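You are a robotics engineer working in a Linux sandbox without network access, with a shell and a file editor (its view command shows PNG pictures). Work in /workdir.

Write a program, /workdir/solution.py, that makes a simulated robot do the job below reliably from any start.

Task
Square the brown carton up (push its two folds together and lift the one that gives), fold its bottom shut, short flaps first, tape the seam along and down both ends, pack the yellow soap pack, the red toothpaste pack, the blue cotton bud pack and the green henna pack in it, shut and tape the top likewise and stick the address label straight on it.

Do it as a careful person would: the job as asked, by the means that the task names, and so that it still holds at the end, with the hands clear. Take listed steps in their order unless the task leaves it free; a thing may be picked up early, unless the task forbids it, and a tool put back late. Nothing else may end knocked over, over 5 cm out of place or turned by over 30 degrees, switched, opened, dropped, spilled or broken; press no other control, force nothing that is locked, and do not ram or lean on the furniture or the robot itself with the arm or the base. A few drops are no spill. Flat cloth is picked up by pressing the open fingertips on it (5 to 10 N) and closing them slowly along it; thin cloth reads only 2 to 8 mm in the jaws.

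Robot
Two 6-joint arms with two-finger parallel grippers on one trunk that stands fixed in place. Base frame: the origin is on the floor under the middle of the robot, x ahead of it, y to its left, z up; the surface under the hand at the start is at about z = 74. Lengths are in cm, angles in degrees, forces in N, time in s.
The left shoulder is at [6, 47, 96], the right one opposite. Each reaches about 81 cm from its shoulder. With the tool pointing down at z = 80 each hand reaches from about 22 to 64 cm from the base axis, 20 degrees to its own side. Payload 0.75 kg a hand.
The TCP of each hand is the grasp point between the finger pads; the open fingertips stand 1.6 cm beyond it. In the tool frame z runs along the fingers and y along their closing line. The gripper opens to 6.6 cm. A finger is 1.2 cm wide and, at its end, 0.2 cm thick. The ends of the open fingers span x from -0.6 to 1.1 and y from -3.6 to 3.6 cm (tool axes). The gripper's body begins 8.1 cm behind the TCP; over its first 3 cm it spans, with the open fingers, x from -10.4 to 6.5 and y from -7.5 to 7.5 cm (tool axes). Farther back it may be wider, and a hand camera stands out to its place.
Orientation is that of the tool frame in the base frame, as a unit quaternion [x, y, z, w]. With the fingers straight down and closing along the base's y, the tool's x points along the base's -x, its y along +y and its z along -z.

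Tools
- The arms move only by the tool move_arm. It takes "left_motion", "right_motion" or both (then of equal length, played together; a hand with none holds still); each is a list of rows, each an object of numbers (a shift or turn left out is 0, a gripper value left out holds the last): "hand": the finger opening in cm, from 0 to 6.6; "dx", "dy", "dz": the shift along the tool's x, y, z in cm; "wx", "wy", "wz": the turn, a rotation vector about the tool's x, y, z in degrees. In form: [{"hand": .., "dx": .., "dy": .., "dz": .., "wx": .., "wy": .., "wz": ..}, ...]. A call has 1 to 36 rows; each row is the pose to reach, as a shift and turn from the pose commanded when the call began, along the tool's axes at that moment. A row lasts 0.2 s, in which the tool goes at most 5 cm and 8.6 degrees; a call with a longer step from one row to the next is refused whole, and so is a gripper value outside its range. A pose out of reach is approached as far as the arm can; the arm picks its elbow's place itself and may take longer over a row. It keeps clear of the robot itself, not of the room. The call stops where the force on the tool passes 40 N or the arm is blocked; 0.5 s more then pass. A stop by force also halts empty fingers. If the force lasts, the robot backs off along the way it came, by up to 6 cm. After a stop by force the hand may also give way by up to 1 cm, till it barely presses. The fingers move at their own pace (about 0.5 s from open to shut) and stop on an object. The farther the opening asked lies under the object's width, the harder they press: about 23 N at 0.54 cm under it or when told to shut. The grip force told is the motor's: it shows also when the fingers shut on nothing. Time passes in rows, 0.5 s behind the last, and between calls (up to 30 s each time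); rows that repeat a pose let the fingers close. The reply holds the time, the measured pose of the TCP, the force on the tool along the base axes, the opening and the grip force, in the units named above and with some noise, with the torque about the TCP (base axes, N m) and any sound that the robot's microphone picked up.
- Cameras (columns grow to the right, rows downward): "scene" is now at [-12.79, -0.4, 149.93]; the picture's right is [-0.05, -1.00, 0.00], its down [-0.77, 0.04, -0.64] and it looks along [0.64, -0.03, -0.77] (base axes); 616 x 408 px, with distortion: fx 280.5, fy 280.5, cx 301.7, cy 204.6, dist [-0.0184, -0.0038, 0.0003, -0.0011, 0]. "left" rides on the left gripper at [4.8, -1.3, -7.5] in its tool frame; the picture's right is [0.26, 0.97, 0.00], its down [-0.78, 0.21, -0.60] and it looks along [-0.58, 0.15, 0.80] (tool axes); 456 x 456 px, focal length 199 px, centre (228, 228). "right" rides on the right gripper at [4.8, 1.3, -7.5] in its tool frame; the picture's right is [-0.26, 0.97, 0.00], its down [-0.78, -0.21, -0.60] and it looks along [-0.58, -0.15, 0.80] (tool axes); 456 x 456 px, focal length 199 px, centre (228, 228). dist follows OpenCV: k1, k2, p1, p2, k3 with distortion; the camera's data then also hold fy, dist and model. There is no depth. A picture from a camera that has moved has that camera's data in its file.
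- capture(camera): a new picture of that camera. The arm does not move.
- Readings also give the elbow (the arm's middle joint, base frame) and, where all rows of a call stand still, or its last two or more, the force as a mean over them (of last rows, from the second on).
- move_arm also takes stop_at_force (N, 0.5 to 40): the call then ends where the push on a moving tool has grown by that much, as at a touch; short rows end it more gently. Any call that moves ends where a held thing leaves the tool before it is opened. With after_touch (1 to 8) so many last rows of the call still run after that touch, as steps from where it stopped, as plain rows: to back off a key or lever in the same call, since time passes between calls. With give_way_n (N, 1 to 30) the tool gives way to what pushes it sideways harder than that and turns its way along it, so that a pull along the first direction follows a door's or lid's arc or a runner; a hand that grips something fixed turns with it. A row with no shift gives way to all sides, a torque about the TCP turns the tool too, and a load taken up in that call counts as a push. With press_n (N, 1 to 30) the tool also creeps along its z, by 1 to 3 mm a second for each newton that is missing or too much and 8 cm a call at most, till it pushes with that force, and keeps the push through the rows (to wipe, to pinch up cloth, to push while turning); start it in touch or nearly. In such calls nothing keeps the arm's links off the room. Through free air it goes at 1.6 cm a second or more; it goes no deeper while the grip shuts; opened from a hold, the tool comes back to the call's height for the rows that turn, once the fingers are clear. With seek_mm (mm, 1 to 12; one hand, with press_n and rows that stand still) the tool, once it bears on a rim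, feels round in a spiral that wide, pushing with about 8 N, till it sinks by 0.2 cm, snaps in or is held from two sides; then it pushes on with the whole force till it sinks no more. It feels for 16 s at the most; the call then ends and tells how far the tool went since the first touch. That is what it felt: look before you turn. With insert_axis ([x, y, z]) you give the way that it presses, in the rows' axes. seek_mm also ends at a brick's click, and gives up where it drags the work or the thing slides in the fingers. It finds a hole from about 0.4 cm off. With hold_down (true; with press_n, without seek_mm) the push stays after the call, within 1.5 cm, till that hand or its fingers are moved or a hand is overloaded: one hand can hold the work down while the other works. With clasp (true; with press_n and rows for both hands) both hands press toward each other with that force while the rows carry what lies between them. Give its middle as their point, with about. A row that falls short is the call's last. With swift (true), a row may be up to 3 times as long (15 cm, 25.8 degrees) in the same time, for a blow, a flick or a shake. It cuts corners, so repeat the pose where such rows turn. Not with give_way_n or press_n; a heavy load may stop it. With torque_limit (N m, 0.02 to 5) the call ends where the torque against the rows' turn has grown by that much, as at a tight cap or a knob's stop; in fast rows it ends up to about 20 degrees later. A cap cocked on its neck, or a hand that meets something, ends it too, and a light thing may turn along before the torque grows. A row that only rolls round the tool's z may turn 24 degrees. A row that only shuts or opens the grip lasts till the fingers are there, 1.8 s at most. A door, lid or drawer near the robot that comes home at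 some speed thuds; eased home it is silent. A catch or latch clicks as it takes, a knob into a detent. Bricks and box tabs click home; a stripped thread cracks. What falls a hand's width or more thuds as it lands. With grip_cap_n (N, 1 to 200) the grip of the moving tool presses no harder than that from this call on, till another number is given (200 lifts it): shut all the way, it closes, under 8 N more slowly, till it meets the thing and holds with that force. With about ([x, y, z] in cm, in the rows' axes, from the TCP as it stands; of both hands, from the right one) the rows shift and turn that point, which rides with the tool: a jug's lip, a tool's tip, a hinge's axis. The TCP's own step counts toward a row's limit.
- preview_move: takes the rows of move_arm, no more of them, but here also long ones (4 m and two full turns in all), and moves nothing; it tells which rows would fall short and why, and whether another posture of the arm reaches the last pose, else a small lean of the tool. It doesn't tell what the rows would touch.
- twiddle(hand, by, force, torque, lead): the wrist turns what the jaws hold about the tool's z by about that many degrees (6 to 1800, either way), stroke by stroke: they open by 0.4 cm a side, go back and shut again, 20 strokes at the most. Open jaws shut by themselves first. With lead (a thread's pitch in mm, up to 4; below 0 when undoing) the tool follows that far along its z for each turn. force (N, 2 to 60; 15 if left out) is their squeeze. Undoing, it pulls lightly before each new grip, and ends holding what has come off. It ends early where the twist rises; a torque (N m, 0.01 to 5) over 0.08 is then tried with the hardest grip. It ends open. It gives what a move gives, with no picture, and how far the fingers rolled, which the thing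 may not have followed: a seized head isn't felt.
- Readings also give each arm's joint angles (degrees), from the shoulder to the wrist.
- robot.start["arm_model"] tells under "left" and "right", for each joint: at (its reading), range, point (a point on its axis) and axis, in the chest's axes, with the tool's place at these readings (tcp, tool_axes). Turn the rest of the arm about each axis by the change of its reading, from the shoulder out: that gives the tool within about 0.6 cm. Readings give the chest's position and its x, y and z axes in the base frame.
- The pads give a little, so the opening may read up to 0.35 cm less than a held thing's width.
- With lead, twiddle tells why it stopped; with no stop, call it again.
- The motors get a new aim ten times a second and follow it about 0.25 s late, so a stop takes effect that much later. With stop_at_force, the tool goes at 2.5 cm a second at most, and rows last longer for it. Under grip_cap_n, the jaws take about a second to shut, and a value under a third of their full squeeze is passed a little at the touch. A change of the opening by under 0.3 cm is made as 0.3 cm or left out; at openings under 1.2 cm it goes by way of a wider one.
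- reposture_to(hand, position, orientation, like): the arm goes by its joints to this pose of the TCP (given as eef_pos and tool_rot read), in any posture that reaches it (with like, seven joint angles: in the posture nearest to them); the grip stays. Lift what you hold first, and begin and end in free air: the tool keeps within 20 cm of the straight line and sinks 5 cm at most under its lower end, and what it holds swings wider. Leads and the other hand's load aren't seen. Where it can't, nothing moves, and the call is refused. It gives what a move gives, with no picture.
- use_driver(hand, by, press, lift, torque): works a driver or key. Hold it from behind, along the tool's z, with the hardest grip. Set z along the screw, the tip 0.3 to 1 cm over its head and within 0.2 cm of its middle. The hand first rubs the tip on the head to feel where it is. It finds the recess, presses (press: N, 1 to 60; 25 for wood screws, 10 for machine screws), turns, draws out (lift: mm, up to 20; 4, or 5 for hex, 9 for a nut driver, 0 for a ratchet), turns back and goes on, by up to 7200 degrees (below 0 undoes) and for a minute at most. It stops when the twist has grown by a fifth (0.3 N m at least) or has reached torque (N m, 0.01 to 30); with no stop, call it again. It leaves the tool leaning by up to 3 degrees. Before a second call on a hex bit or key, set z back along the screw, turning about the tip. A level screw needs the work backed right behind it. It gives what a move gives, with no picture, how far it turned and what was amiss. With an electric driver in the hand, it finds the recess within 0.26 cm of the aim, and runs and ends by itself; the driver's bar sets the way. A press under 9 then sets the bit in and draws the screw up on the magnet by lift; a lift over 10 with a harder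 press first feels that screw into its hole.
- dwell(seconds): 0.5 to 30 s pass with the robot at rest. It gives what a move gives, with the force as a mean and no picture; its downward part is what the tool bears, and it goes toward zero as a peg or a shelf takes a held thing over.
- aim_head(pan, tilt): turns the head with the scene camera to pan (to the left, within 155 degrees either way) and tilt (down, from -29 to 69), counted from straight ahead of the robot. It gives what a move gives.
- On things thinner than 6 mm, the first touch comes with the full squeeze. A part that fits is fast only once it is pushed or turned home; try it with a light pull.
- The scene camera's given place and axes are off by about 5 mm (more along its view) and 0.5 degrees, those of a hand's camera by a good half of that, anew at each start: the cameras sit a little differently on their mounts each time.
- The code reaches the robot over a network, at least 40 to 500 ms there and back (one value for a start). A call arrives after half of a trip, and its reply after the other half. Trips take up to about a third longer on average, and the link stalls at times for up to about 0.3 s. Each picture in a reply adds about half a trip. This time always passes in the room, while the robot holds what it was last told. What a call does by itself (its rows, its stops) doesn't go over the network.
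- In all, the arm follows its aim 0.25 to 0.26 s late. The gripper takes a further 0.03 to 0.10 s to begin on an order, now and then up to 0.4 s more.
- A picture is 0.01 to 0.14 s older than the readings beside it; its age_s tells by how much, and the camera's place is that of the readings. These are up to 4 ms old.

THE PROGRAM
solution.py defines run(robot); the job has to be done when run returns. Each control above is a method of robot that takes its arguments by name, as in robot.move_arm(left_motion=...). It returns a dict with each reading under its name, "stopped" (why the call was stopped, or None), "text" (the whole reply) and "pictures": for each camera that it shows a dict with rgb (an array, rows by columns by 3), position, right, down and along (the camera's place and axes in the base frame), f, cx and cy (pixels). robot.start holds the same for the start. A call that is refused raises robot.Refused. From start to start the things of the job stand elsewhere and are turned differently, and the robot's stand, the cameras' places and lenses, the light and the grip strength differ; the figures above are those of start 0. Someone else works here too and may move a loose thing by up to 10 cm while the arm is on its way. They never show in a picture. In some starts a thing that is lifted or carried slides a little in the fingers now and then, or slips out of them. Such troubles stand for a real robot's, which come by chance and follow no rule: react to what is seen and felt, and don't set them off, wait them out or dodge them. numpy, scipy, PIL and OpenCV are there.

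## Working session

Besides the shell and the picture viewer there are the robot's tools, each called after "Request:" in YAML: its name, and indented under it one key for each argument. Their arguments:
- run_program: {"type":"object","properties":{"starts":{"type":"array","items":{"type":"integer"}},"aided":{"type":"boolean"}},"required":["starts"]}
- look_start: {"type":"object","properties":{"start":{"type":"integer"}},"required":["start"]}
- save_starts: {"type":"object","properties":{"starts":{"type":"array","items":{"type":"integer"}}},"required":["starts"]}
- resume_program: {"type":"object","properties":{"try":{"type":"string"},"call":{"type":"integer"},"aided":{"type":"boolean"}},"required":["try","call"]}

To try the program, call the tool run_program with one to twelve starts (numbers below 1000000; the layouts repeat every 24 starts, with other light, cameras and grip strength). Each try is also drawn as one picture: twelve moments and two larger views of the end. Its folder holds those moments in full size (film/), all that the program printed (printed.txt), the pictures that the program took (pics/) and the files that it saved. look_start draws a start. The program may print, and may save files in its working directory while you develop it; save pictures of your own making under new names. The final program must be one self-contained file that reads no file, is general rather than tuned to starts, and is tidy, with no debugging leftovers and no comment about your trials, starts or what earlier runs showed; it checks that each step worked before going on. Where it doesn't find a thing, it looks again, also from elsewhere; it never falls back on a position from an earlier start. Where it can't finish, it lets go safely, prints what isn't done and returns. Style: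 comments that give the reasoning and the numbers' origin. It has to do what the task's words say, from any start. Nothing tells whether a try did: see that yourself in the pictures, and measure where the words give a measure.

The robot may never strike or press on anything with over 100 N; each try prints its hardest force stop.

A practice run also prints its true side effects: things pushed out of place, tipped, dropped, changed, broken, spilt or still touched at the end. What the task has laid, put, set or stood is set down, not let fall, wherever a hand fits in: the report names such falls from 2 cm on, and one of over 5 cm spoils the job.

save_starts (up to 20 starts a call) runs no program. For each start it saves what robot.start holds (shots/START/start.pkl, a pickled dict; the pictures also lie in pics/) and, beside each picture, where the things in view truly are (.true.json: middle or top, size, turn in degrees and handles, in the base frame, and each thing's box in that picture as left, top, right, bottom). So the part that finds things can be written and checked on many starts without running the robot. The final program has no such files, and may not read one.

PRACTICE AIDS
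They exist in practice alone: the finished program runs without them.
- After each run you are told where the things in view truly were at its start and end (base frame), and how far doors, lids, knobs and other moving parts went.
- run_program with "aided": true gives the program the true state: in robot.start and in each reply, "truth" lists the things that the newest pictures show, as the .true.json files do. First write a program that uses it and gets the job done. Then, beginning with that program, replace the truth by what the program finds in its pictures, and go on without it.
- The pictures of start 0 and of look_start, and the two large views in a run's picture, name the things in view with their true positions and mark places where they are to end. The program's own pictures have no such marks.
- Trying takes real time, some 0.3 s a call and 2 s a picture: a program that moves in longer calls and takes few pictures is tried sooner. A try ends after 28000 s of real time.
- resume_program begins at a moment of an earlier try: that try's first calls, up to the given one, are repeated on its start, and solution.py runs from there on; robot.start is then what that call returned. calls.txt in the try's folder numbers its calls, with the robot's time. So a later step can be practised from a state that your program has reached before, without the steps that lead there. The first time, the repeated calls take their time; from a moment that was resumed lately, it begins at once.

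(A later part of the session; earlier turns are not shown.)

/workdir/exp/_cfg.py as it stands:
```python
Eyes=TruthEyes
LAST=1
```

```bash
cd /workdir && cat src/model.py && cat src/dev.py && cat mk.sh ds.py
```

```text
# ---------------------------------------------------------------- the carton

TABLE = 74.0
CARD = 0.35                          # the card's thickness; the creases lie on its inner face
LENGTH, WIDTH = 22.0, 15.0           # inside
RIM_LONG, RIM_SHORT = 4.8, 4.42      # from the walls' middle to the creases of the long and short flaps
FLAP_LONG, FLAP_SHORT = 7.5, 7.2
LYING, INVERTED, UPRIGHT = "lying", "bottom up", "upright"


class Carton:
    """Where the carton is and how it is folded. u runs along its long walls, n to the left of that.
    corner: the angle between its walls. flaps: the upper near, far, left and right flap, in degrees
    inward from straight up. Lying, x and y are the middle of the wall on the table."""

    def __init__(self, stance, x, y, yaw, corner=90.0, flaps=(0, 0, 0, 0)):
        self.stance, self.x, self.y, self.yaw, self.corner, self.flaps = stance, x, y, yaw, corner, tuple(flaps)
        self.u, self.n = heading(yaw), heading(yaw + 90)
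        if stance == LYING:
            self.rise = self.u * cos(corner) + UP * sin(corner)
            self.centre = vec(x, y, TABLE + CARD) + WIDTH / 2 * self.rise
        else:
            self.centre = vec(x, y, TABLE + RIM_LONG + (FLAP_LONG if stance == INVERTED else 0.25))
        self.top = self.centre + (RIM_LONG + CARD) * UP

    def but(self, **changes):
        fields = dict(stance=self.stance, x=self.x, y=self.y, yaw=self.yaw, corner=self.corner, flaps=self.flaps)
        return Carton(**{**fields, **changes})

    def between(self, other, k):
        return self.but(**{f: getattr(self, f) + k * (getattr(other, f) - getattr(self, f)) for f in ("x", "y", "yaw")})

    def near(self, other, cm, degrees):
        return math.hypot(self.x - other.x, self.y - other.y) < cm and abs(self.yaw - other.yaw) < degrees

    def on_flap(self, which, angle, radius):
        """A point on the outer face of an upper flap at that angle, and the face's normal."""
        inward = (self.u, -self.u, -self.n, self.n)[which]
        half, rim = (LENGTH / 2, RIM_SHORT) if which in (NEAR, FAR) else (WIDTH / 2, RIM_LONG)
        normal = UP * sin(angle) - inward * cos(angle)
        along = UP * cos(angle) + inward * sin(angle)
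        return self.centre - half * inward + rim * UP + radius * along + CARD * normal, normal

    def panels(self):
        """Walls and flaps as rows of (corner, edge, edge, thickness), all in the base frame."""
        if self.stance == LYING:
            across, up = self.rise, -self.n
            lower = (0, 0, 0, 0)
            outward = (turn(self.n, -self.corner) @ UP, UP)
        else:
            across, up = heading(self.yaw + self.corner), UP
            lower = (0, 0, 0, 0) if self.stance == INVERTED else (90, 90, 90, 90)
            outward = (heading(self.yaw + self.corner + 90), self.n)
        walls = ((-LENGTH / 2 * self.u, WIDTH * across, outward[0], RIM_SHORT, FLAP_SHORT),
                 (LENGTH / 2 * self.u, WIDTH * across, -outward[0], RIM_SHORT, FLAP_SHORT),
                 (WIDTH / 2 * across, LENGTH * self.u, outward[1], RIM_LONG, FLAP_LONG),
                 (-WIDTH / 2 * across, LENGTH * self.u, -outward[1], RIM_LONG, FLAP_LONG))
        rows = []
        for k, (middle, run, out, rim, flap) in enumerate(walls):
            middle = self.centre + middle
            rows.append((middle - run / 2 - rim * up, run, 2 * rim * up, CARD * out))
            # The slots between the flaps take 0.27 cm off each of their sides.
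            run = run - 0.54 * unit(run)
            for way, angle in ((up, self.flaps[k]), (-up, lower[k])):
                rows.append((middle - run / 2 + rim * way, run, flap * (way * cos(angle) - out * sin(angle)),
                             CARD * (out * cos(angle) + way * sin(angle))))
        return np.array(rows)


NEAR, FAR, LEFT, RIGHT = range(4)

# ======== development only
import pickle, sys
np.set_printoptions(precision=1, suppress=True, linewidth=200)
FULL={"soap":"yellow soap pack","toothpaste":"red toothpaste pack","cotton buds":"blue cotton bud pack","henna":"green henna pack"}
def fmt(b): return f"{b.stance[:3]} {b.x:.1f},{b.y:.1f} y{b.yaw:.0f} c{b.corner:.0f} f{'/'.join(f'{a:.0f}' for a in b.flaps)}"
def true_carton(truth,expected):
    T={t['name'][13:]:t for t in truth if t['name'].startswith('brown carton')}
    th=next(((180-T[n]['now'] if n[0]=='b' else T[n]['now']) for n in ('left wall','right wall','back wall') if n in T),None)
    seen=th is not None
    if not seen: th=expected.corner if expected.stance==LYING else 90
    w=vec(cos(th),0,sin(th)); U=vec(1,0,0); V=vec(0,1,0); P=[];Q=[]
    for n,t in T.items():
        k=n.split()
        if k[-1:]!=['flap']: continue
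        m={'left':-11*U,'right':11*U,'front':-7.5*w,'back':7.5*w}[k[0]]; e=(4.8 if k[0] in('front','back') else 4.42)*(1 if k[1]=='top' else -1)
        out={'left':vec(-sin(th),0,cos(th)),'right':vec(sin(th),0,-cos(th)),'front':vec(0,0,-1),'back':vec(0,0,1)}[k[0]]
        ax=np.cross(V*np.sign(e),-out); p=m+e*V+0.175*out
        P+=[p+5*ax,p-5*ax]; Q+=[vec(*t['pivot'])+5*vec(*t['axis']),vec(*t['pivot'])-5*vec(*t['axis'])]
    if '' in T and 'inside' in T:
        c=vec(*T['']['centre']); d=vec(*T['inside']['top'])-c; h=heading(T['']['yaw'])
        if len(P)>=4:
            M=Rot.align_vectors(np.array(Q)-np.mean(Q,0),np.array(P)-np.mean(P,0))[0].as_matrix(); h=h*np.sign(h@M[:,0])
        elif np.cross(h,d)[2]*0+(np.cross(UP,h)@d if d[2]<6 else -np.cross(UP,h)@d)*(1 if d[2]>0 else -1)<0: h=-h
        m=-7.5*w-vec(0,0,.175); P+=[m,m+vec(0,-4.2,7.65)]; Q+=[c,c+d]
        if len(P)<6: P+=[m+8*U,m-8*U]; Q+=[c+8*h,c-8*h]
    if len(P)<4:
        if 'back wall' in T and 'left wall' in T and th<5:
            a,b_=vec(*T['left wall']['centre']),vec(*T['back wall']['centre']); u=unit(level(b_-a)); m=a+3.5*u
            b=Carton(LYING,m[0],m[1],azimuth(u),th); b.tilt=0; b.unseen=''; return b
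        return None
    P=np.array(P);Q=np.array(Q); R=Rot.align_vectors(Q-Q.mean(0),P-P.mean(0))[0].as_matrix(); c=Q.mean(0)-R@P.mean(0)
    u,v,n=R.T
    if abs(v[2])<0.5:
        m=c-7.5*R@w; b=Carton(LYING,m[0],m[1],azimuth(u),th); b.tilt=math.degrees(math.acos(min(1,n[2]))); b.unseen='' if seen else 'c'; return b
    s=1 if wrap(azimuth(u)-expected.yaw)**2<90**2 else -1
    end='top' if v[2]>0 else 'bottom'; L=np.cross(UP,s*u)@n>0
    order=(('left','right') if s>0 else ('right','left'))+(('back','front') if L else ('front','back'))
    fl=[T[f'{o} {end} flap']['now'] if f'{o} {end} flap' in T else e for o,e in zip(order,expected.flaps)]
    a=R@w; k=(azimuth(a)-azimuth(s*u))%180
    b=Carton(UPRIGHT if v[2]>0 else INVERTED,c[0],c[1],expected.yaw+wrap(azimuth(s*u)-expected.yaw),k,fl); b.tilt=math.degrees(math.acos(min(1,abs(v[2])))); b.z=c[2]
    b.unseen=('' if seen else 'c')+''.join(str(i) for i,o in enumerate(order) if f'{o} {end} flap' not in T)
    return b
def true_gun(g,R):
    c=vec(*g['centre']); h=vec(*g['handles'][0])
    G=Rot.align_vectors([unit(c-h),-R[:,1]],[unit([9.4,1.7,0]),[0,1,0]],weights=[100,1])[0].as_matrix()
    return c+G@ROLLER,G
def ang(r): return ' '.join(f"{''.join(w[0] for w in t['name'].split()[2:])}{t['now']:.0f}" for t in sorted(r.get('truth',[]),key=lambda t:t['name']) if 'now' in t and (abs(t['now'])>1) and t['name'].split()[2:] not in (['back','wall'],['right','wall']))
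def rel(job,side):
    b=true_carton(job.arms.last['truth'],job.box); d=job.where(side)-b.centre
    return vec(d@b.u,d@b.n,d[2]-4.8),job.arms.pose(side)[0]-job.arms.cmd[side][0]
class TruthEyes:
    def __init__(s,arms): s.arms=arms; s.robot=arms.robot
    def T(s,cam='scene'): return {t['name']:t for t in s.robot.capture(camera=cam)['truth']}
    def survey(s):
        b=s.T()['beige parts board']
        return b['centre'][0]-(21.5 if abs(b['yaw'])>45 else 12), b['centre'][1]-(6.6 if abs(b['yaw'])>45 else 13.2)
    def learn_room(s): s.T()
    def sight_fingertips(s): s.T()
    def label_close(s): s.T(); s.T('right')
    def still_there(s,expected):
        b=true_carton(s.T().values(),expected); return b is None or b.near(expected,1.5,5)
    def flat_carton(s): return s.carton(Carton(LYING,40,0,-90,2))
    def carton(s,expected):
        b=true_carton(s.T().values(),expected)
        if b is None: print('   unseen'); return expected
        if not QUIET or b.tilt>2: print('  ',fmt(b),f't{b.tilt:.0f}' if b.tilt>2 else '')
        return b
    def gun(s):
        T=s.T(); g=T.get('red tape gun')
        if g: return vec(*g['centre']),g['yaw']
        l=T['address label']; return vec(*l['centre'])+turn(UP,l['yaw']+90)@vec(-3.5,13.8,-4.6),l['yaw']+90
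    def gun_close(s,c,yaw):
        g=s.T('right').get('red tape gun'); return (vec(*g['centre']),g['yaw']) if g else (c,yaw)
    def held_gun(s):
        s.T('right'); g=s.T().get('red tape gun')
        if not g: print('   gun unseen'); return getattr(s,'hg',(vec(12.3,3.5,14.1),aim(0,38,180).T))
        p,R=s.arms.pose('right'); r,G=true_gun(g,R); H=R.T@G
        s.hg=R.T@(r-p),H; return s.hg
    def pack(s,name): t=s.T()[FULL[name]]; return vec(*t['centre']),wrap(t['yaw']+30,180)-30
    def pack_close(s,name,c,yaw):
        t=s.T('left').get(FULL[name]); return (vec(*t['centre']),yaw+wrap(t['yaw']-yaw,180)) if t else (c,yaw)
    def label(s): t=s.T()['address label']; return vec(*t['centre']),t['yaw']+90
class Log:
    def __init__(s,robot): s.r=robot; s.start=robot.start; s.Refused=robot.Refused; s.log=[]; s.job=None; s.memo=None
    def __getattr__(s,n):
        f=getattr(s.r,n)
        def g(**k):
            before=dict(s.job.arms.cmd) if s.job else None
            r=f(**k)
            e={a:b for a,b in r.items() if a not in('pictures','text')}
            fr=sys._getframe(1); st=[]
            while fr: st.append((fr.f_code.co_name,fr.f_lineno)); fr=fr.f_back
            e.update(bias=dict(s.job.arms.bias) if s.job else None,call=n,args=k,cmd0=before,memo=s.memo,stack=st[:9]); s.memo=None
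            if n=='capture':
                e['pic']=dict(r['pictures'][k['camera']]); e['cmd0']=before
                if not FAKE: e['pic']['rgb']=cv2.imencode('.png',e['pic']['rgb'])[1].tobytes()
                fr=sys._getframe(1)
                while fr:
                    if 'expected' in fr.f_locals and fr.f_locals['expected'] is not None: b=fr.f_locals['expected']; e['expected']=(b.stance,b.x,b.y,b.yaw,b.corner,b.flaps); break
                    fr=fr.f_back
            if r.get('heard') and VERB: print(f"{BASE+len(s.log)+1}:"+''.join(w.strip()[0] for w in str(r['heard']).split(',')),end=' ')
            s.log.append(e)
            return r
        return g
QUIET=False; FAKE=False; VERB=False; BASE=0; FIRST=0; LAST=99; STATE=None
def enc(v):
    if isinstance(v,Carton): return ('C',v.stance,float(v.x),float(v.y),float(v.yaw),float(v.corner),tuple(map(float,v.flaps)))
    if isinstance(v,np.ndarray): return ('A',v.tolist())
    if isinstance(v,dict): return ('D',{k:enc(x) for k,x in v.items()})
    if isinstance(v,(tuple,list)): return ('T',[enc(x) for x in v])
    return ('V',v.item() if isinstance(v,np.generic) else v)
def dec(v):
    return Carton(*v[1:]) if v[0]=='C' else np.array(v[1]) if v[0]=='A' else {k:dec(x) for k,x in v[1].items()} if v[0]=='D' else tuple(dec(x) for x in v[1]) if v[0]=='T' else v[1]
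def run(robot):
    L=Log(robot); job=Job(L); L.job=job
    if STATE:
        S=dec(STATE); job.arms.cmd=S.pop('cmd'); job.arms.sent=dict(job.arms.cmd); job.arms.__dict__.update(S.pop('arms',{})); job.eyes.__dict__.update(S.pop('eyes')); job.__dict__.update(S); open('base.txt','w').write(str(BASE))
    try:
        for i,(name,f) in enumerate(job.steps()):
            if i<FIRST: continue
            if i>FIRST or i==0:
                if i:
                    S={k:v for k,v in job.__dict__.items() if k not in('robot','arms','eyes')}; S['cmd']=job.arms.cmd; S['arms']={k:getattr(job.arms,k) for k in('sent','bias','drag')}
                    S['eyes']={k:v for k,v in job.eyes.__dict__.items() if k in getattr(job.eyes,'KEEP',())}
                    L.memo=(i,enc(S)); job.arms.last=L.dwell(seconds=0.5)
            if i>LAST: break
            print(f"#{i} {name[:22]} @{BASE+len(L.log)} t={job.arms.last.get('t',0):.0f}")
            f()
    except Trouble as t: print('FAILED',str(t)[:200])
    except Exception as t:
        import traceback; print(''.join(traceback.format_tb(t.__traceback__)[-2:]),repr(t)[:300])
    finally:
        if not FAKE: pickle.dump(L.log,open('log.pkl','wb'))
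#!/bin/bash
# mk.sh [truth|see] [RUN STAGE] [LAST] : builds solution.py for development
cd /workdir; M=$1
python3 - "$@" <<'P' > exp/_cfg.py
import sys,glob,pickle,os
a=sys.argv[1:]
if a[0]=='truth': print('Eyes=TruthEyes')
if len(a)>2 and a[1]!='-':
    r,_,st=a[1].partition('_'); d=glob.glob(f'runs/{int(r):03d}_start'+(st or '*'))[0]; L=pickle.load(open(d+'/log.pkl','rb')); base=int(open(d+'/base.txt').read()) if os.path.exists(d+'/base.txt') else 0
    k,e=next((k,e) for k,e in enumerate(L) if e.get('memo') and e['memo'][0]==int(a[2]))
    print(f"STATE={e['memo'][1]!r}\nBASE={base+k+1}\nFIRST={a[2]}"); print('resume',d,base+k+1,file=sys.stderr)
if len(a)>3: print(f'LAST={a[3]}')
P
E=src/eyes.py; [ -f $E ] || E=
cat src/core.py src/model.py $E src/job.py src/dev.py exp/_cfg.py $EXTRA > solution.py; python3 -m py_compile solution.py
"""dataset: captures of the logged runs"""
import pickle,glob,os,cv2,numpy as np
def captures(run):
    r,_,st=str(run).partition('_'); d=glob.glob(f'/workdir/runs/{int(r):03d}_start'+(st or '*'))[0]; L=pickle.load(open(d+'/log.pkl','rb')); base=int(open(d+'/base.txt').read()) if os.path.exists(d+'/base.txt') else 0
    last=None; out=[]
    for k,e in enumerate(L):
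        if 'left_eef_pos' in e: last=e
        if e['call']=='capture':
            p=dict(e['pic']); p['rgb']=cv2.imdecode(np.frombuffer(p['rgb'],np.uint8),1)
            names=[n for n,_ in e['stack'] if n not in('g','T','picture','shot')]
            nxt=next((x for x in L[k+1:] if 'left_eef_pos' in x),None)
            out.append(dict(n=base+k+1,cam=e['args']['camera'],pic=p,truth=e.get('truth'),last=last,who=names[0],stack=names,expected=e.get('expected'),cmd=e['cmd0'],next=nxt))
    return out
def sheet(ims,cols,name='t',scale=1):
    from PIL import Image
    ims=[cv2.resize(m,None,fx=scale,fy=scale,interpolation=cv2.INTER_CUBIC) if scale!=1 else m for m in ims]
    h=max(m.shape[0] for m in ims); w=max(m.shape[1] for m in ims); W=np.zeros((h*((len(ims)+cols-1)//cols),w*cols,3),np.uint8)
    for i,m in enumerate(ims): W[i//cols*h:i//cols*h+m.shape[0],i%cols*w:i%cols*w+m.shape[1]]=m
    Image.fromarray(W).save(f'/workdir/v/{name}.png'); print(W.shape)
```

```bash
cd /workdir && sed -n 1,360p src/job.py
```

```text
# ---------------------------------------------------------------- the job

TIP = vec(0.25, 0, 1.6)              # the middle of the fingers' ends, in the tool frame
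NO_FORCE = vec(0, 0, 0)
STIFFNESS = vec(50, 260, 230, 60, 150, 10)      # of the joints in N m/rad, from their lag under known loads
PARK = {side: (vec(40, 46 * SIDE[side], 104), aim(0, 65)) for side in SIDE}    # clear of the scene camera's view
PACKS = {"soap": (8.5, 5.2, 3.2), "toothpaste": (13.5, 3.8, 3.2), "cotton buds": (8.0, 5.0, 3.6), "henna": (10.0, 5.0, 3.4)}
# The tape gun's frame, as it lies: x from the handle to the nose, y toward the roll, z up.
ROLLER = vec(13.85, -4.75, 0)
GUN_GRIP = vec(-4.5, -1.8, -0.3)
END = LENGTH / 2 + CARD + 1.5        # from the carton's middle to the roller's on an end wall
OWN_FLAP = {"left": LEFT, "right": RIGHT}


def crease_torque(angle, rest):
    """N cm that bend a long flap from its rest to that angle: friction, then a spring that yields after 27 degrees."""
    return 6 + 1.2 * min(angle - rest, 0.28 * angle + 19.4)


def together(steps):
    """A list of {side: pose} as {side: list of poses}."""
    return {side: [step[side] for step in steps] for side in steps[0]}


def within_reach(side, points, R, axis, most=45, spare=3.0):
    """R turned about the axis by the least angle that brings all fingertip points well within reach."""
    def to_spare(deg):
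        Q = turn(axis, deg) @ R
        return min(arm_postures(side, p - Q @ TIP, Q)[1] for p in points)
    angles = sorted(range(-most, most + 1), key=abs)
    return turn(axis, next((a for a in angles if to_spare(a) >= spare), None) or
                (0 if to_spare(0) >= spare else max(angles, key=to_spare))) @ R


def gun_axes(along, pitch):
    """The gun's axes when it is drawn toward that azimuth, its handle raised by pitch ahead of the roller."""
    d = heading(along)
    x, y = -cos(pitch) * d - sin(pitch) * UP, -sin(pitch) * d + cos(pitch) * UP
    return np.column_stack([x, y, np.cross(x, y)])


class Job:
    def __init__(self, robot):
        self.robot = robot
        self.arms = Arms(robot)
        self.eyes = Eyes(self.arms)
        self.box = None

    # ------------------------------------------------------------ moving

    def touch(self, side, point, R, force=NO_FORCE, grip=None, at=TIP):
        """The command that puts a point of the hand there and lets it push with that force. The force
        readings are mostly friction, but the joints are springs, so a force is a known lead of the command."""
        q = posture(side, point - R @ at, R, near=self.arms.joints(side), margin=-10)
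        J = jacobian(side, q)
        torque = (J[:3].T @ force + J[3:].T @ np.cross(R @ at, force)) / 100
        return (*arm_chain(side, q + np.degrees(torque / STIFFNESS))[:2], grip)

    def where(self, side, at=TIP):
        p, R = self.arms.pose(side)
        return p + R @ at

    def go(self, **how):
        why = self.arms.go(**how)
        if why:
            raise Trouble(why)

    def travel(self, **how):
        why = self.arms.travel(**how)
        if why:
            raise Trouble(why)

    def shifted(self, side, by, grip=None):
        return self.arms.cmd[side][0] + by, self.arms.cmd[side][1], grip

    def off(self, side, *moves, grip=None):
        """Waypoints that ease a pressing hand back to where it is, and move it on from there."""
        p, R = self.arms.pose(side)
        return [(p + by, R, grip) for by in (0, *moves)]

    def settle(self, side, within=0.15):
        """Brings a free hand the last millimetres to where it is meant to be."""
        for _ in range(2):
            if np.linalg.norm(self.arms.pose(side)[0] - self.arms.cmd[side][0]) > within:
                self.arms.trim(side)
                self.go(step=1, **{side: self.arms.cmd[side]})

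    def jaws(self, side, opening, rows=3):
        self.go(step=1, hold=rows - 1, **{side: (*self.arms.cmd[side], opening)})

    def park(self, *sides):
        self.travel(**{side: PARK[side] for side in sides or SIDE})

    def look(self, expected=None):
        self.box = self.eyes.carton(expected or self.box)
        return self.box

    def confirm(self):
        """Someone may have moved the carton while the hands were on their way."""
        if not self.eyes.still_there(self.box):
            raise Trouble("the carton has been moved")

    def attempts(self, what, done, step, tries=3):
        """Repeats a step until the picture after it shows it done."""
        for attempt in range(tries):
            if done():
                return
            try:
                step(attempt)
            except Trouble as trouble:
                print(f"{what}: {trouble}")
                self.withdraw()
                self.look()
        if not done():
            raise Trouble(f"{what} did not work")

    def withdraw(self):
        """Lets go of the carton, backs each hand off upward and parks it."""
        for side in SIDE:
            p, R = self.arms.pose(side)
            if p[2] < 101:
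                self.arms.go(step=1, hold=2, **{side: (p, R, 3 if 0.3 < self.arms.opening(side) < 3 else None)})
                back = p - 4 * R[:, 2] + 2 * UP
                self.arms.go(**{side: [(back, R), (vec(back[0], back[1] + 4 * SIDE[side], max(back[2], 101)), R)]})
            self.arms.travel(**{side: PARK[side]})

    # ------------------------------------------------------------ the steps

    def survey(self):
        self.arms.last = self.robot.aim_head(pan=0, tilt=48)
        self.park()
        self.eyes.learn_room()
        for x, y, z in ((35, 15, 85), (50, 6, 90)):
            self.travel(**{side: self.touch(side, vec(x, s * y - 5, z), aim(-65 * s, 25, 90 * s), grip=0) for side, s in SIDE.items()})
            self.eyes.sight_fingertips()
        self.park()
        edge, packs_side = self.eyes.survey()
        # The hands press on the carton 7.5 cm from its middle, and that point must lie over the table.
        # Nearer than 39 cm, the hand cameras would meet the robot's own platform.
        x = max(39.0, edge + 8)
        far = x - 39
        # The left hand needs 7 cm between its fold and the packs; the gun leaves little room on the right.
        self.flat_place = Carton(LYING, max(34.0, edge + 7), min(packs_side - 18.2, 5), -90, corner=2)
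        self.stand_place = Carton(INVERTED, x, -5, -90)
        # The gun reaches both end walls only with the carton to the right, its far end turned right too.
        self.tape_place = dict(x=x, y=-11 - 0.2 * far, yaw=-32 - 0.8 * far)
        # The left hand reaches down into the carton only if it stands near the middle.
        self.pack_place = dict(x=x, y=-2.5 + 0.75 * far, yaw=-20)
        # The right wrist bends far enough to lay the label only if the seam points straight ahead.
        self.label_place = dict(x=42.5, y=-8, yaw=0)
        self.box = self.eyes.flat_carton()

    def square_up(self):
        def step(attempt):
            if self.box.corner > 12:
                return self.overbend()
            if not self.box.near(self.flat_place, 1.2, 4):
                self.slide_flat()
            if self.box.corner <= 12 and self.box.near(self.flat_place, 2.5, 10):
                self.lift_fold(attempt)
        self.attempts("squaring the carton up", lambda: self.box.corner > 83, step, tries=6)

    def slide_flat(self):
        """Draws the flat carton to where the hands have room beside both its folds."""
        def hands(box, height, force, lead=NO_FORCE):
            middle = vec(box.x, box.y, TABLE) + WIDTH / 2 * box.u
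            poses = {}
            for side, s in SIDE.items():
                point = middle - s * 12 * box.u + (1.1 - 0.05 * s + height) * UP
                R = aim(box.yaw + 90 - 90 * s, dips[side])
                poses[side] = self.touch(side, point, R, lead - force * UP, 5)
            return poses
        dips = {}
        for side, s in SIDE.items():
            point = vec(self.box.x, self.box.y, TABLE + 6) + (WIDTH / 2 - s * 12) * self.box.u
            R = within_reach(side, [point], aim(self.box.yaw + 90 - 90 * s, 80), self.box.n, most=30)
            dips[side] = math.degrees(math.atan2(-R[2, 2], s * R[:, 2] @ self.box.u))
        start, goal = self.box, self.flat_place
        self.travel(**hands(start, 5, 0))
        self.confirm()
        self.go(step=0.7, **hands(start, 0, 4))
        # The drag on the table is about 1.5 N for each hand.
        lead = 1.5 * unit(level(goal.centre - start.centre))
        self.go(step=1, swing=3, **together([hands(start.between(goal, k), 0, 4, lead) for k in (0.5, 1)]))
        self.go(step=1.5, **{side: self.off(side, 9 * UP) for side in SIDE})
        self.park()
        self.look(goal)

    def lift_fold(self, attempt):
        """Pushes the two folds together and lifts the right one. The left fingers make a ramp, the right
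        ones stand nearly upright: an overhang on the left or a ramp on the right would lock the carton flat."""
        box = self.box
        u = box.u
        left_fold = vec(box.x, box.y, TABLE) - LENGTH / 2 * u
        right_fold = left_fold + (LENGTH + WIDTH) * u
        ramp = aim(box.yaw, 61 - attempt, -90)
        hook = lambda dip: aim(box.yaw + 180, dip, 90)

        def outside(height, gap=1.2, dip=76):
            return dict(left=self.touch("left", left_fold - gap * u + height * UP, aim(box.yaw, dip, -90), grip=0),
                        right=self.touch("right", right_fold + 1.2 * u + height * UP, hook(76), grip=0))
        self.travel(**outside(5))
        self.confirm()
        self.go(step=0.7, **outside(0.1))
        # Only at the fold is there room to lean the left hand toward the packs.
        self.go(step=0.7, left=[outside(0.1, 0.2, 70)["left"], outside(0, 0.2, 61 - attempt)["left"]])
        stop, fold = left_fold - 0.2 * u, right_fold + 0.2 * u
        stop[2], fold[2] = self.where("left")[2], self.where("right")[2]
        harder = 1 + 0.1 * attempt
        self.go(step=0.6, left=[self.touch("left", stop, ramp, f * harder * u - 5 * UP) for f in (3, 13)],
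                right=[self.touch("right", fold, hook(76), -f * harder * u + up * UP) for f, up in ((3, 0), (13, 3))])
        stop, fold = self.where("left"), self.where("right")
        # The push that the creases need falls fast as the carton opens.
        for angle, push, dip in ((6, 13, 76), (10, 11, 74), (16, 7, 72), (25, 4, 70), (40, 3, 70), (60, 2, 70), (74, 2, 70)):
            point = (fold + WIDTH * ((cos(angle) - 1) * u + (sin(angle) - sin(2)) * UP)
                     - 1.5 * np.clip((angle - 25) / 35, 0, 1) * UP)
            self.go(step=1, swing=5, left=self.touch("left", stop, ramp, harder * push * u - 4 * UP),
                    right=self.touch("right", point, hook(dip), -harder * push * u + (4 if angle < 45 else 1) * UP))
        self.jaws("right", 0, 10)
        self.go(step=1, right=self.shifted("right", 9 * u))
        self.go(step=2, left=self.off("left", -2 * u + 3 * UP, -4 * u + 14 * UP),
                right=[self.shifted("right", 2 * u + UP), self.shifted("right", 3 * u + 8 * UP)])
        self.park()
        self.look(box.but(corner=27))

    def overbend(self):
        """The creases spring back by about 44 degrees, so the carton is bent on to their stop at 135.
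        The raised fold rides between the open right fingers, and the left ones keep the carton from sliding."""
        box = self.box
        u = box.u
        foot = vec(box.x, box.y, TABLE + CARD) - LENGTH / 2 * u
        room = np.clip(foot[1] - 1.5, 0, 11)

        def fold(angle, shift):
            return (foot + (LENGTH + shift) * u + WIDTH * (cos(angle) * u + sin(angle) * UP)
                    + CARD * (UP + math.tan(math.radians(min(angle, 100) / 2)) * u))

        def stop(shift, dip, gap=0.0, height=0.7, force=2):
            return self.touch("left", foot + (shift - 0.6 - gap) * u + height * UP, aim(box.yaw, dip, -90), force * u, 0)

        R = aim(box.yaw + 180, 55, 90)
        dip = np.interp(box.corner, (45, 90), (61, 45))
        beside = lambda depth: self.touch("right", fold(box.corner, 0) + depth * R[:, 2], R, grip=6)
        self.travel(then=dict(left=[stop(0, dip), stop(room, 52), stop(room, 45)]), left=stop(0, dip, 2, 12, 0), right=beside(-8))
        self.confirm()
        self.go(step=1.5, left=[stop(0, dip, 1.2, 0.8, 0), stop(0, dip, 0, 0.7, 0)], right=[beside(-2), beside(2.5)])
        for angle, share, left_dip, dip, press in ((box.corner + 6, 0, dip, 55, 0), (45, 0.2, 61, 55, 0), (60, 0.5, 60, 55, 1),
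                                                   (75, 0.8, 54, 55, 3), (90, 1, 45, 55, 5), (96, 1, 45, 55, 6),
                                                   (105, 1, 0, 55, 6), (120, 1, 0, 60, 4), (139, 1, 0, 70, 2),
                                                   (115, 1, 0, 60, 0), (90, 1, 0, 55, 0)):
            if left_dip and angle < box.corner + 6:
                continue
            if angle == 105:
                self.go(step=1.5, left=[self.shifted("left", -6 * u + 3 * UP), self.shifted("left", -12 * u + 16 * UP)])
            # With the jaws 4 cm open, the fold touches the upper finger and the wall the lower one's end.
            R = aim(box.yaw + 180, dip, 90)
            wall = max(angle, dip)
            point = (fold(angle, share * room) - 4 * cos(dip) / sin(wall) * (cos(wall) * u + sin(wall) * UP)
                     + 2 * (cos(dip) * UP - sin(dip) * u))
            force = (2 * (cos(angle) * UP - sin(angle) * u) + (1 * UP if angle < 70 else 0)
                     - press * (cos(angle) * u + sin(angle) * UP if angle < 125 else UP))
            hands = dict(right=self.touch("right", point, R, force, 4))
            if left_dip:
                hands["left"] = stop(share * room, left_dip)
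            self.go(step=1, swing=5, hold=25 if angle == 139 else 0, **hands)
        self.go(step=1.5, right=self.shifted("right", 8 * u + 6 * UP))
        self.park()
        self.look(box.but(x=box.x + room * u[0], y=box.y + room * u[1], corner=91))

    def stand_up(self):
        """Clasps the end walls and turns the carton bottom up: the two left fingers turn it, and it pivots
        on the closed right ones."""
        def step(attempt):
            start, goal = self.box, self.stand_place.but(corner=self.box.corner)

            def hands(k, force, gap=0.0, lift=0.0):
                yaw = start.yaw + k * (goal.yaw - start.yaw)
                u = heading(yaw)
                v, n = (turn(u, -90 * k) @ w for w in (heading(yaw + 90), UP))
                c = start.centre + k * (goal.centre - start.centre)
                c[2] = TABLE + (WIDTH / 2 + CARD) * cos(90 * k) + (RIM_LONG + FLAP_LONG) * sin(90 * k) + lift
                turning = np.column_stack([v, n, u]) @ turn([0, 1, 0], 20 * k)
                return dict(left=self.touch("left", c - (11.8 + gap) * u + 2 * n, turning, force * u, 6.6),
                            right=self.touch("right", c + (11.8 + gap) * u + 2 * n, aim(yaw + 180, 30), -force * u, 0))
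            # The clasp creeps about 2 cm under the carton's weight, hence the 4 cm of lift.
            way = together([hands(k, 8, lift=4) for k in np.linspace(0, 1, 10)])
            self.travel(then=way, **hands(0, 0, 3, 9))
            self.confirm()
            self.go(**hands(0, 0, 2.2))
            self.go(step=1, **hands(0, 8))
            self.go(step=1.5, swing=5, **way)
            self.go(step=0.7, **hands(1, 8))
            self.go(step=1, **hands(1, 0, 3))
            self.go(**hands(1, 0, 8, 10))
            self.park()
            self.look(goal)
        self.attempts("standing the carton up", lambda: self.box.stance == INVERTED, step)

    def straddle(self, box, side, out, height, grip, lean=0):
        """A hand pointing down over an end wall, one finger inside it and one outside. It stands left of
        the middle, so that its camera fits between the long flaps, and leans toward its own shoulder."""
        R = turn(box.u, -SIDE[side] * lean) @ frame_zy(-UP, -box.u)
        point = box.centre - SIDE[side] * (11.2 + out) * box.u + (RIM_SHORT + height) * UP + 2.4 * box.n
        return self.touch(side, point, R, grip=grip)

    # Out from the wall and up from its rim: the inner finger sweeps the flap in and then down.
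    SWEEP = ((5.5, 5), (2, 4.6), (0, 3), (-0.3, 0.5), (0, -2.2))

    def fold_bottom_short_flaps(self):
        """Pinches each short flap flat against its wall, and slides the carton to the taping place in that
        grip. The flaps then spring back to under level; any higher, the long ones would jam on their edges."""
        def step(attempt):
            start, goal = self.box, self.box.but(**self.tape_place)
            hands = lambda k, *how: {side: self.straddle(start.between(goal, k), side, *how) for side in SIDE}
            way = together([hands(k, 0, -2.2, 0.6) for k in np.linspace(0, 1, 8)])
            self.travel(then=way, **hands(0, 7, 9, 6.6))
            self.confirm()
            self.go(step=1, **together([hands(0, out, height, 6.6) for out, height in self.SWEEP]))
            self.go(hold=2, **hands(0, 0, -2.2, 0.6))
            self.go(step=1, swing=4, hold=10, **way)
            self.go(step=1.5, **together([hands(1, 0, -2.2, grip) for grip in (2, 4, 6)] + [hands(1, 0, 2.5, 6, 10)]))
            self.go(**hands(1, 1, 12, 6, 32))
            self.park()
            self.look(goal.but(flaps=(106, 106, 0, 0)))
        self.attempts("folding the short flaps", lambda: min(self.box.flaps[:2]) > 80, step)

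    def shift_to(self, place):
        """Slides the carton to that place, clasped by its long walls. The right hand is open, and its two
        fingers set the carton's direction."""
        def step(attempt):
            start, goal = self.box, self.box.but(**place)
            overhang = FLAP_LONG * sin(max(0, -min(start.flaps[2:])))
            # Low, to pass under flaps that are spread; else steep, so that the hand camera clears the gun.
            height, dip = (1.3, 28) if overhang > 2 else (0 if start.stance == INVERTED else 2.3, 40)

            def hands(k, force, gap=0.0, lift=0.0):
                box = start.between(goal, k)
                middle, out = box.centre + (height + lift) * UP, (8.25 + gap) * box.n
                return dict(left=self.touch("left", middle + out, aim(box.yaw - 60, min(dip, 33)), -force * box.n, 0),
                            right=self.touch("right", middle - out, aim(box.yaw + 90, dip), force * box.n, 6.6))
            way = together([hands(k, 8) for k in np.linspace(0, 1, 7)])
            self.travel(then=way, **hands(0, 0, 3.5 + overhang, 11 + 4 * (start.stance == INVERTED)))
            self.confirm()
            self.go(**together([hands(0, 0, 3 + overhang), hands(0, 0, 2.5)]))
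            self.go(step=1, **hands(0, 8))
            self.go(step=1.5, swing=4, **way)
            self.go(step=1, **hands(1, 0, 3))
            self.go(**together([hands(1, 0, 3 + overhang, 1), hands(1, 0, 3.5 + overhang, 12)]))
            self.park()
            self.look(goal)
        self.attempts("moving the carton", lambda: self.box.near(self.box.but(**place), 2.5, 6), step)

    def on_long_flap(self, side, angle, push=1.0, gap=0.0):
        """Closed fingers near the edge of the long flap on the hand's own side, with that share of the
        push that the crease needs."""
        box = self.box
        rest = box.flaps[OWN_FLAP[side]]
        angle = max(angle, rest)
```

```bash
cd /workdir && sed -n 360,710p src/job.py
```

```text
        angle = max(angle, rest)
        point, normal = box.on_flap(OWN_FLAP[side], angle, 5.8)
        R = aim(box.yaw - 90 * SIDE[side] + (25 if side == "left" else 5), np.interp(angle, (-50, 0, 90), (20, 30, 42)))
        # A fingertip is 1.7 cm wide, so its corner touches first.
        return self.touch(side, point + (gap + 0.85 * abs(R[:, 0] @ normal)) * normal, R,
                          -push * crease_torque(angle, rest) / 5.8 * normal, 0)

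    def fold_long_flaps(self, *sides):
        """Comes at the flaps from the side, under them if they are spread, and keeps them pressed flat.
        The carton slides more easily than a flap folds, so one alone needs the other hand pressing it down."""
        near = {side: self.on_long_flap(side, -90, 0, 1.2) for side in sides}
        back = lambda out, up: {side: (p + out * SIDE[side] * self.box.n + up * UP, R, 0) for side, (p, R, _) in near.items()}
        first = min(self.box.flaps[OWN_FLAP[side]] for side in sides)
        way = together([{side: self.on_long_flap(side, angle, push) for side in sides}
                        for angle, push in ((first, 1), (-35, 1), (-18, 1), (0, 1), (15, 1), (30, 1), (50, 0.9), (70, 0.7), (90, 0.9))
                        if angle >= first])
        self.travel(then=way, **back(5, 10))
        self.go(**together([back(4, 0), near]))
        self.go(step=1, **way)

    def fold_top_short_flaps(self):
        """The packs leave room to overbend the far flap only. The left hand keeps the near one down
        on the packs, which also keeps the carton still, until a long flap lies over it."""
        box = self.box
        R = aim(box.yaw, 45)

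        def on_near_flap(angle, radius, force, gap=0.0):
            point, normal = box.on_flap(NEAR, angle, radius)
            return self.touch("left", point + 2.7 * box.n + (gap + 0.85 * abs(R[:, 0] @ normal)) * normal, R, -force * normal, 0)
        far_hand = lambda *how: self.straddle(box, "right", *how, lean=12)
        self.travel(left=on_near_flap(0, 9, 0, 5), right=far_hand(6, 9, 6.6))
        self.go(left=on_near_flap(0, 5.5, 0, 2), right=far_hand(*self.SWEEP[0], 6.6))
        self.go(step=1, left=[on_near_flap(*how) for how in ((30, 5.5, 4), (60, 5.5, 4), (90, 5.2, 5), (106, 5, 22))],
                right=[far_hand(out, height, 6.6) for out, height in self.SWEEP[1:]])
        self.go(hold=30, right=far_hand(0, -2.2, 0.6))
        self.go(step=1.5, right=[far_hand(0, -2.2, grip) for grip in (2, 4, 6)] + [far_hand(0, 4, 6), far_hand(0, 10, 6)])

    def shut(self):
        """Folds the long flaps over the short ones. They spring half open again, less so after 15 s flat."""
        def step(attempt):
            box = self.box
            if box.stance == UPRIGHT and min(box.flaps[:2]) < 85:
                self.fold_top_short_flaps()
                self.fold_long_flaps("right")
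                self.go(step=1, right=self.on_long_flap("right", 90, 2.1))
                self.go(step=1.5, left=self.off("left", 2.5 * UP - 1.5 * box.u, 5 * UP - 6 * box.u, 14 * UP - 6 * box.u + 3 * box.n))
                self.fold_long_flaps("left")
            else:
                self.fold_long_flaps(*SIDE)
            self.arms.wait(12)
            self.box = box.but(flaps=(90, 90, 0, 0))
            self.go(step=1.5, **together([{side: self.on_long_flap(side, *how) for side in SIDE} for how in ((75, 0.3), (50, 0, 1.5))]))
            self.go(**{side: self.shifted(side, 5 * UP + 7 * s * box.n) for side, s in SIDE.items()})
            self.park()
            self.look(box.but(flaps=(95, 95, 54, 54)))
        self.attempts("folding the long flaps", lambda: min(self.box.flaps[2:]) > 42, step)

    def hold_flaps(self, press):
        """The left hand presses the flaps shut at the near end, one finger on each."""
        box = self.box
        hand = lambda lift, force, grip: self.touch("left", box.top - 6.5 * box.u + (0.6 + lift) * UP, aim(box.yaw, 45), -force * UP, grip)
        self.travel(left=hand(9, 0, 6))
        self.go(step=1, left=[hand(4, 0, 6), hand(2, 7, 5.5), hand(0, press, 5)])

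    # ------------------------------------------------------------ taping

    def take_gun(self):
        """Takes the handle like a pencil, close to the roll. The gun then tips in the jaws until the
        handle's end rests against the hand, which makes the hold firm."""
        for attempt in range(3):
            centre, yaw = self.eyes.gun()
            R = aim(yaw, 48, 180)
            grip = centre + turn(UP, yaw) @ GUN_GRIP
            self.travel(right=(grip + 12 * UP, R, 6))
            self.go(right=(grip + 4 * UP, R))
            centre, yaw = self.eyes.gun_close(centre, yaw)
            R = aim(yaw, 48, 180)
            grip = centre + turn(UP, yaw) @ GUN_GRIP
            self.go(step=1.5, right=(grip, R))
            self.settle("right")
            self.jaws("right", 0, 4)
            self.gun_home = centre, yaw
            self.arms.loaded = True
            self.go(step=1.5, right=(grip + 15 * UP, R))
            self.roller, self.gun_in_hand = self.eyes.held_gun()
            return

    def twist(self, force):
        """The gun twists about the hand's axis, so that the roller gives way by 0.37 cm for each newton."""
        way = unit(np.cross(UP, self.roller))
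        return -0.37 * (force @ way) * way

    def with_gun(self, point, axes, force=NO_FORCE):
        R = axes @ self.gun_in_hand.T
        return self.touch("right", point, R, force, at=self.roller + self.twist(R.T @ force))

    def put_gun_back(self):
        centre, yaw = self.gun_home
        axes = turn(UP, yaw)
        place = centre + axes @ ROLLER
        self.travel(right=self.with_gun(place + 13 * UP, axes))
        self.roller, self.gun_in_hand = self.eyes.held_gun()
        self.go(step=1.5, right=self.with_gun(place + 3 * UP, axes))
        self.arms.go(step=0.7, right=self.with_gun(place - 0.3 * UP, axes))
        self.arms.loaded = False
        self.jaws("right", 5)
        self.go(right=self.shifted("right", 9 * UP - 4 * self.arms.cmd["right"][1][:, 2]))
        self.park("right")

    def roller_at(self, along, height, pitch, force=NO_FORCE):
        """along: from the middle of the carton's top toward the robot."""
        box = self.box
        return self.with_gun(box.top - along * box.u + height * UP + self.aside * box.n, gun_axes(box.yaw + 180, pitch), force)

    def follow_gun(self, force):
        """The gun may pivot in the jaws, which takes the roller off the seam."""
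        roller, _ = self.eyes.held_gun()
        across = self.gun_in_hand[:, 2]
        self.roller = self.roller + ((roller - self.roller - self.twist(self.arms.cmd["right"][1].T @ force)) @ across) * across

    def tape_far_wall(self):
        """The gun leans over the roller, so that the plate behind it clears the rim. The tape takes only
        in line with the seam, and is then heard unrolling."""
        u, roller = self.box.u, self.roller_at
        self.go(step=1.5, right=[roller(-15.5, 2, 94), roller(-15.5, 0, 100)])
        self.roller, self.gun_in_hand = self.eyes.held_gun()
        self.arms.trim("right")
        push = 5
        for self.aside in (0, 1.4, -1.4, 0):
            self.go(step=1.5, right=roller(-14.8, -5.8, 111))
            self.arms.heard = ""
            # The roller must not sink while it is pressed on, for the tape parts where its way turns round.
            self.go(step=0.7, hold=6, right=roller(-END, -4, 111, -push * u))
            self.go(step=0.5, right=roller(-END, 0.5, 109, -push * u))
            # Where the wall really is: the arm and the gun share the give like two springs in a row.
            lead = END - (self.arms.cmd["right"][0] + self.arms.cmd["right"][1] @ self.roller - self.box.top) @ u
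            gone = END - (self.where("right", self.roller) - self.box.top) @ u
            slid = np.clip(gone - 0.31 * push * (lead - gone) / (lead - 0.31 * push), -2, 2)
            self.box = self.box.but(x=self.box.x - slid * u[0], y=self.box.y - slid * u[1])
            if "rip" in self.arms.heard:
                return
            self.go(step=1, right=roller(-14.8, -0.5, 109))
        raise Trouble("the tape does not stick to the far wall")

    def tape_near_wall(self):
        u, roller, first = self.box.u, self.roller_at, self.aside
        self.go(step=0.5, right=[roller(11.5, 1.5, 31, -3 * UP - u), roller(13.6, 2.2, 28)])
        self.roller, self.gun_in_hand = self.eyes.held_gun()
        for self.aside in (first, first + 1.4, first - 1.4):
            self.go(step=0.7, right=roller(13.6, 0.3, 26))
            self.arms.heard = ""
            self.go(step=0.5, right=[roller(END, -0.7, 25, 6 * u), roller(END, -5.3, 25, 6 * u)])
            if "rip" in self.arms.heard:
                return
            self.go(step=0.7, right=roller(13.8, -4, 25))
        raise Trouble("the tape does not stick to the near wall")

    def lay_strip(self, press):
        """One strip: up the far wall, along the seam and down the near wall. The left hand holds the flaps
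        shut at the near end and, once the tape has passed the middle, from the side. Its fingers slip on
        card, so the carton stays put only by its friction on the table: 0.35 of the hand's press."""
        u, n, roller = self.box.u, self.box.n, self.roller_at
        side_hold = lambda aside, lift, force: self.touch("left", self.box.top + 3 * u + aside * n + (0.5 + lift) * UP,
                                                          aim(self.box.yaw - 46, 40), -force * UP, 0)
        self.aside, down = 0.0, -5 * UP - u
        way = [roller(-13, -5, 111), roller(0, 1, 80), roller(11, 1, 35), roller(13, -4, 25)]
        self.travel(then=dict(right=way), right=roller(-15.5, 6, 86))
        self.tape_far_wall()
        self.go(step=0.7, right=[roller(-END, 1.5, 106, -2 * u), roller(-12.4, 3, 102), roller(-10.3, 2.7, 96)])
        self.go(step=0.7, right=[roller(-9.5, 1.4, 92, -5 * UP), roller(1.5, 1.4, 80, down)])
        self.go(step=2, left=self.off("left", 2.5 * UP, 3 * UP - 3 * u + 12 * n))
        self.travel(left=side_hold(9, 3, 0))
        self.go(step=1, left=[side_hold(5.2, 1.5, 0), side_hold(5.2, 0, press - 6)])
        self.follow_gun(down)
        self.go(step=0.8, right=[roller(6, 1.4, 60, down), roller(10, 1.5, 36, down)])
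        self.go(step=1, left=[side_hold(5.2, 1, 0), side_hold(1.5, 1, 0), side_hold(1.5, 0, press)])
        self.follow_gun(down)
        self.tape_near_wall()
        # The tape parts at the blade once the gun has drawn some 8 cm of it free.
        self.arms.go(step=1, right=[roller(14, -4, 40), roller(17, -3, 58)])

    def tape(self):
        def step(attempt):
            self.shift_to(self.tape_place)
            self.shut()
            # Bottom up, the carton stands on two flaps, which sway from about 20 N on.
            press = 17 if self.box.stance == INVERTED else 22
            self.hold_flaps(press)
            self.take_gun()
            u, n, roller = self.box.u, self.box.n, self.roller_at
            self.lay_strip(press)
            self.arms.go(step=2, right=roller(17, 8, 60))
            self.go(step=2, left=self.off("left", 3 * UP, 7 * UP + 8 * n))
            self.park("left")
            self.travel(right=self.with_gun(self.box.top + 12 * UP - 12 * n - 4 * u, gun_axes(self.box.yaw + 180, 65)))
            self.put_gun_back()
            self.look(self.box.but(flaps=(90, 90, 90, 90)))
        self.attempts("taping", lambda: min(self.box.flaps[2:]) > 80, step, tries=1)

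    # ------------------------------------------------------------ filling

    def turn_over(self):
        """Clasps the long walls and turns the carton end over end: the right hand rolls, the left is the pivot."""
        def step(attempt):
            start, goal = self.box, Carton(UPRIGHT, **self.pack_place)

            def hands(k, force, gap=0.0, lift=0.0):
                box = start.between(goal, k)
                rolled = turn(box.n, 180 * (k - 1))
                clear = max((RIM_LONG + FLAP_LONG) * cos(180 * k), -(RIM_LONG + CARD) * cos(180 * k)) + 11.35 * sin(180 * k)
                c = vec(box.x, box.y, TABLE + clear + lift) + rolled @ UP
                return dict(left=self.touch("left", c + (8.25 + gap) * box.n, aim(box.yaw - 64, 32), -force * box.n, 0),
                            right=self.touch("right", c - (8.25 + gap) * box.n, rolled @ aim(box.yaw + 90, 28 * (2 * k - 1)),
                                             force * box.n, 6.6))
            way = together([hands(k, 10, lift=3) for k in np.linspace(0, 1, 13)])
            self.travel(then=way, **hands(0, 0, 3.5, 8))
            self.confirm()
            self.go(**hands(0, 0, 2.5))
            self.go(step=1, **hands(0, 10))
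            self.go(step=2, swing=7, **way)
            self.go(step=0.7, **hands(1, 10))
            self.go(step=1, **hands(1, 0, 3))
            self.go(**hands(1, 0, 5, 14))
            self.park()
            self.look(goal)
        self.attempts("turning the carton over", lambda: self.box.stance == UPRIGHT, step)

    def spread_long_flaps(self):
        """Bends both long flaps outward, since the hand is as wide as the carton."""
        def step(attempt):
            box = self.box

            def hands(angle, radius, gap, push=0.0):
                poses = {}
                for side, which in OWN_FLAP.items():
                    point, normal = box.on_flap(which, angle, radius)
                    force = push * crease_torque(-angle, 0) / radius
                    R = aim(box.yaw - 90 * SIDE[side], 68, 90)
                    if side == "left":
                        R = turn(box.n, -15) @ R
                    poses[side] = self.touch(side, point - (CARD + gap) * normal, R, force * normal, 0)
                return poses
            way = together([hands(*how) for how in ((0, 5, 2.8), (0, 5, 1.5, 1), (-30, 5, 0.5, 0.7), (-55, 5, 0, 0.7), (-95, 5, 0, 0.7))])
            self.travel(then=way, **hands(0, 11, 3))
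            self.confirm()
            self.go(step=1, **way)
            self.go(step=1.5, **together([hands(-70, 6, 1), hands(-50, 8, 2), hands(-15, 13, 1)]))
            self.park()
            self.look(box.but(flaps=(0, 0, -48, -48)))
        self.attempts("spreading the flaps", lambda: max(self.box.flaps[2:]) < -30, step)

    def pack(self, name, aside, floor):
        """Two packs side by side and two on top of them, all lengthwise and toward the near end, so that
        the far flap can swing down past them."""
        length, width, height = PACKS[name]
        centre, yaw = self.eyes.pack(name)
        for attempt in range(3):
            grip = centre + (height / 2 - 0.5) * UP
            R = within_reach("left", [grip + 16 * UP], aim(yaw, 82), heading(yaw + 90), most=20)
            self.travel(left=(grip + 12 * UP, R, 6.6))
            self.go(left=(grip + 4 * UP, R))
            centre, yaw = self.eyes.pack_close(name, centre, yaw)
            grip = centre + (height / 2 - 0.5) * UP
            R = turn(UP, wrap(yaw + 90 - azimuth(R[:, 1]))) @ R
            self.go(left=(grip + 3 * UP, R))
            self.settle("left")
            self.go(step=1, left=self.shifted("left", -3 * UP))
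            self.jaws("left", 0, 4)
            if abs(self.arms.opening("left") - width) < 0.45:
                break
        self.arms.loaded = True
        self.go(left=(vec(grip[0], grip[1], 94), R))
        box = self.look()
        # The hand leans toward the carton's middle, so that the outer finger's knuckle clears the wall.
        R = turn(box.u, math.copysign(10, aside)) @ turn(UP, box.yaw - yaw) @ R
        place = box.centre - 2.3 * box.u + aside * box.n + (floor + height - 0.5 - RIM_SHORT) * UP
        above = lambda z: (place - (z - place[2]) * vec(*(R[:2, 2] * 0.3), -1), R)
        self.go(left=above(94))
        self.go(step=1.5, left=above(88))
        self.settle("left")
        self.go(step=1, left=(place, R))
        self.arms.loaded = False
        self.jaws("left", width + 0.8)
        self.go(step=2, left=above(95))
        self.go(left=self.shifted("left", vec(0, 22, 3)))

    def fill(self):
        self.shift_to(self.pack_place)
        self.spread_long_flaps()
        for name, aside, floor in zip(PACKS, (2.7, -3.0, 2.9, -3.0), (0.1, 0.1, 3.3, 3.3)):
            self.park("left")
            self.pack(name, aside, floor)
        self.park("left")
        self.look()

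    # ------------------------------------------------------------ the label

    def label(self):
        """Takes the label by the end that overhangs its feeder and lays it along the seam on the right flap."""
        centre, yaw = self.eyes.label()
        along = heading(yaw)
        R = aim(yaw, 20 + 2 * np.clip(46.5 - centre[0], 0, 6), 90)
        pinch = centre - (5.7 - 1.7) * along
        q = arm_postures("right", pinch - 4 * along + 8 * UP - R @ TIP, R)[0][1]
        self.arms.repost("right", q)
        self.go(right=self.touch("right", pinch - 4 * along, R, grip=3))
        self.settle("right")
        self.eyes.label_close()
        self.go(step=1, right=self.shifted("right", 4 * along))
        self.jaws("right", 0, 4)
        self.go(step=0.7, right=[self.shifted("right", -back * along + up * UP) for back, up in ((1, 2), (3, 5), (4, 9))])
        self.eyes.label_close()
        box = self.box
        R = aim(box.yaw, 14, 90)
        place = box.top - 3.6 * box.n - 4.8 * box.u
        self.go(step=2, right=[(vec(42, -35, 98), self.arms.cmd["right"][1]), self.touch("right", place + 9 * UP + box.u, R)])
        self.eyes.label_close()
        self.go(step=0.7, right=[self.touch("right", place + up * UP + 0.15 * up * box.u, R) for up in (5, 0.7)])
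        from_side = aim(box.yaw - 60, 45)
        dab = lambda along, aside, lift, force=0: self.touch("left", box.top + along * box.u + aside * box.n + lift * UP,
                                                             from_side, -force * UP, 0)
        self.travel(left=dab(3.5, -2.6, 6))
        self.go(step=1, left=dab(3.5, -2.6, 0, 6))
        self.jaws("right", 1)
        self.go(step=0.7, right=[self.shifted("right", -4.5 * box.u), self.shifted("right", -7 * box.u + 5 * UP)])
        self.go(right=[self.shifted("right", 10 * UP), self.shifted("right", 10 * UP + vec(12, -28, 0))])
        self.go(step=1, left=dab(3.5, -2.6, 3))
        for along in (1.5, -1.5, -4.3):
            self.go(step=1.5, left=[dab(along, -3.6, 2.5), dab(along, -3.6, 0, 5), dab(along, -3.6, 2.5)])
        self.go(left=self.shifted("left", 8 * UP))
        self.park("left")
        self.look()

    def steps(self):
        return [("finding the carton", self.survey),
                ("squaring the carton up", self.square_up),
                ("standing it bottom up", self.stand_up),
                ("folding the bottom's short flaps", self.fold_bottom_short_flaps),
                ("shutting and taping the bottom", self.tape),
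                ("turning it over", self.turn_over),
                ("packing", self.fill),
                ("shutting and taping the top", self.tape),
                ("moving it for the label", lambda: self.shift_to(self.label_place)),
                ("sticking the label on", self.label)]
```

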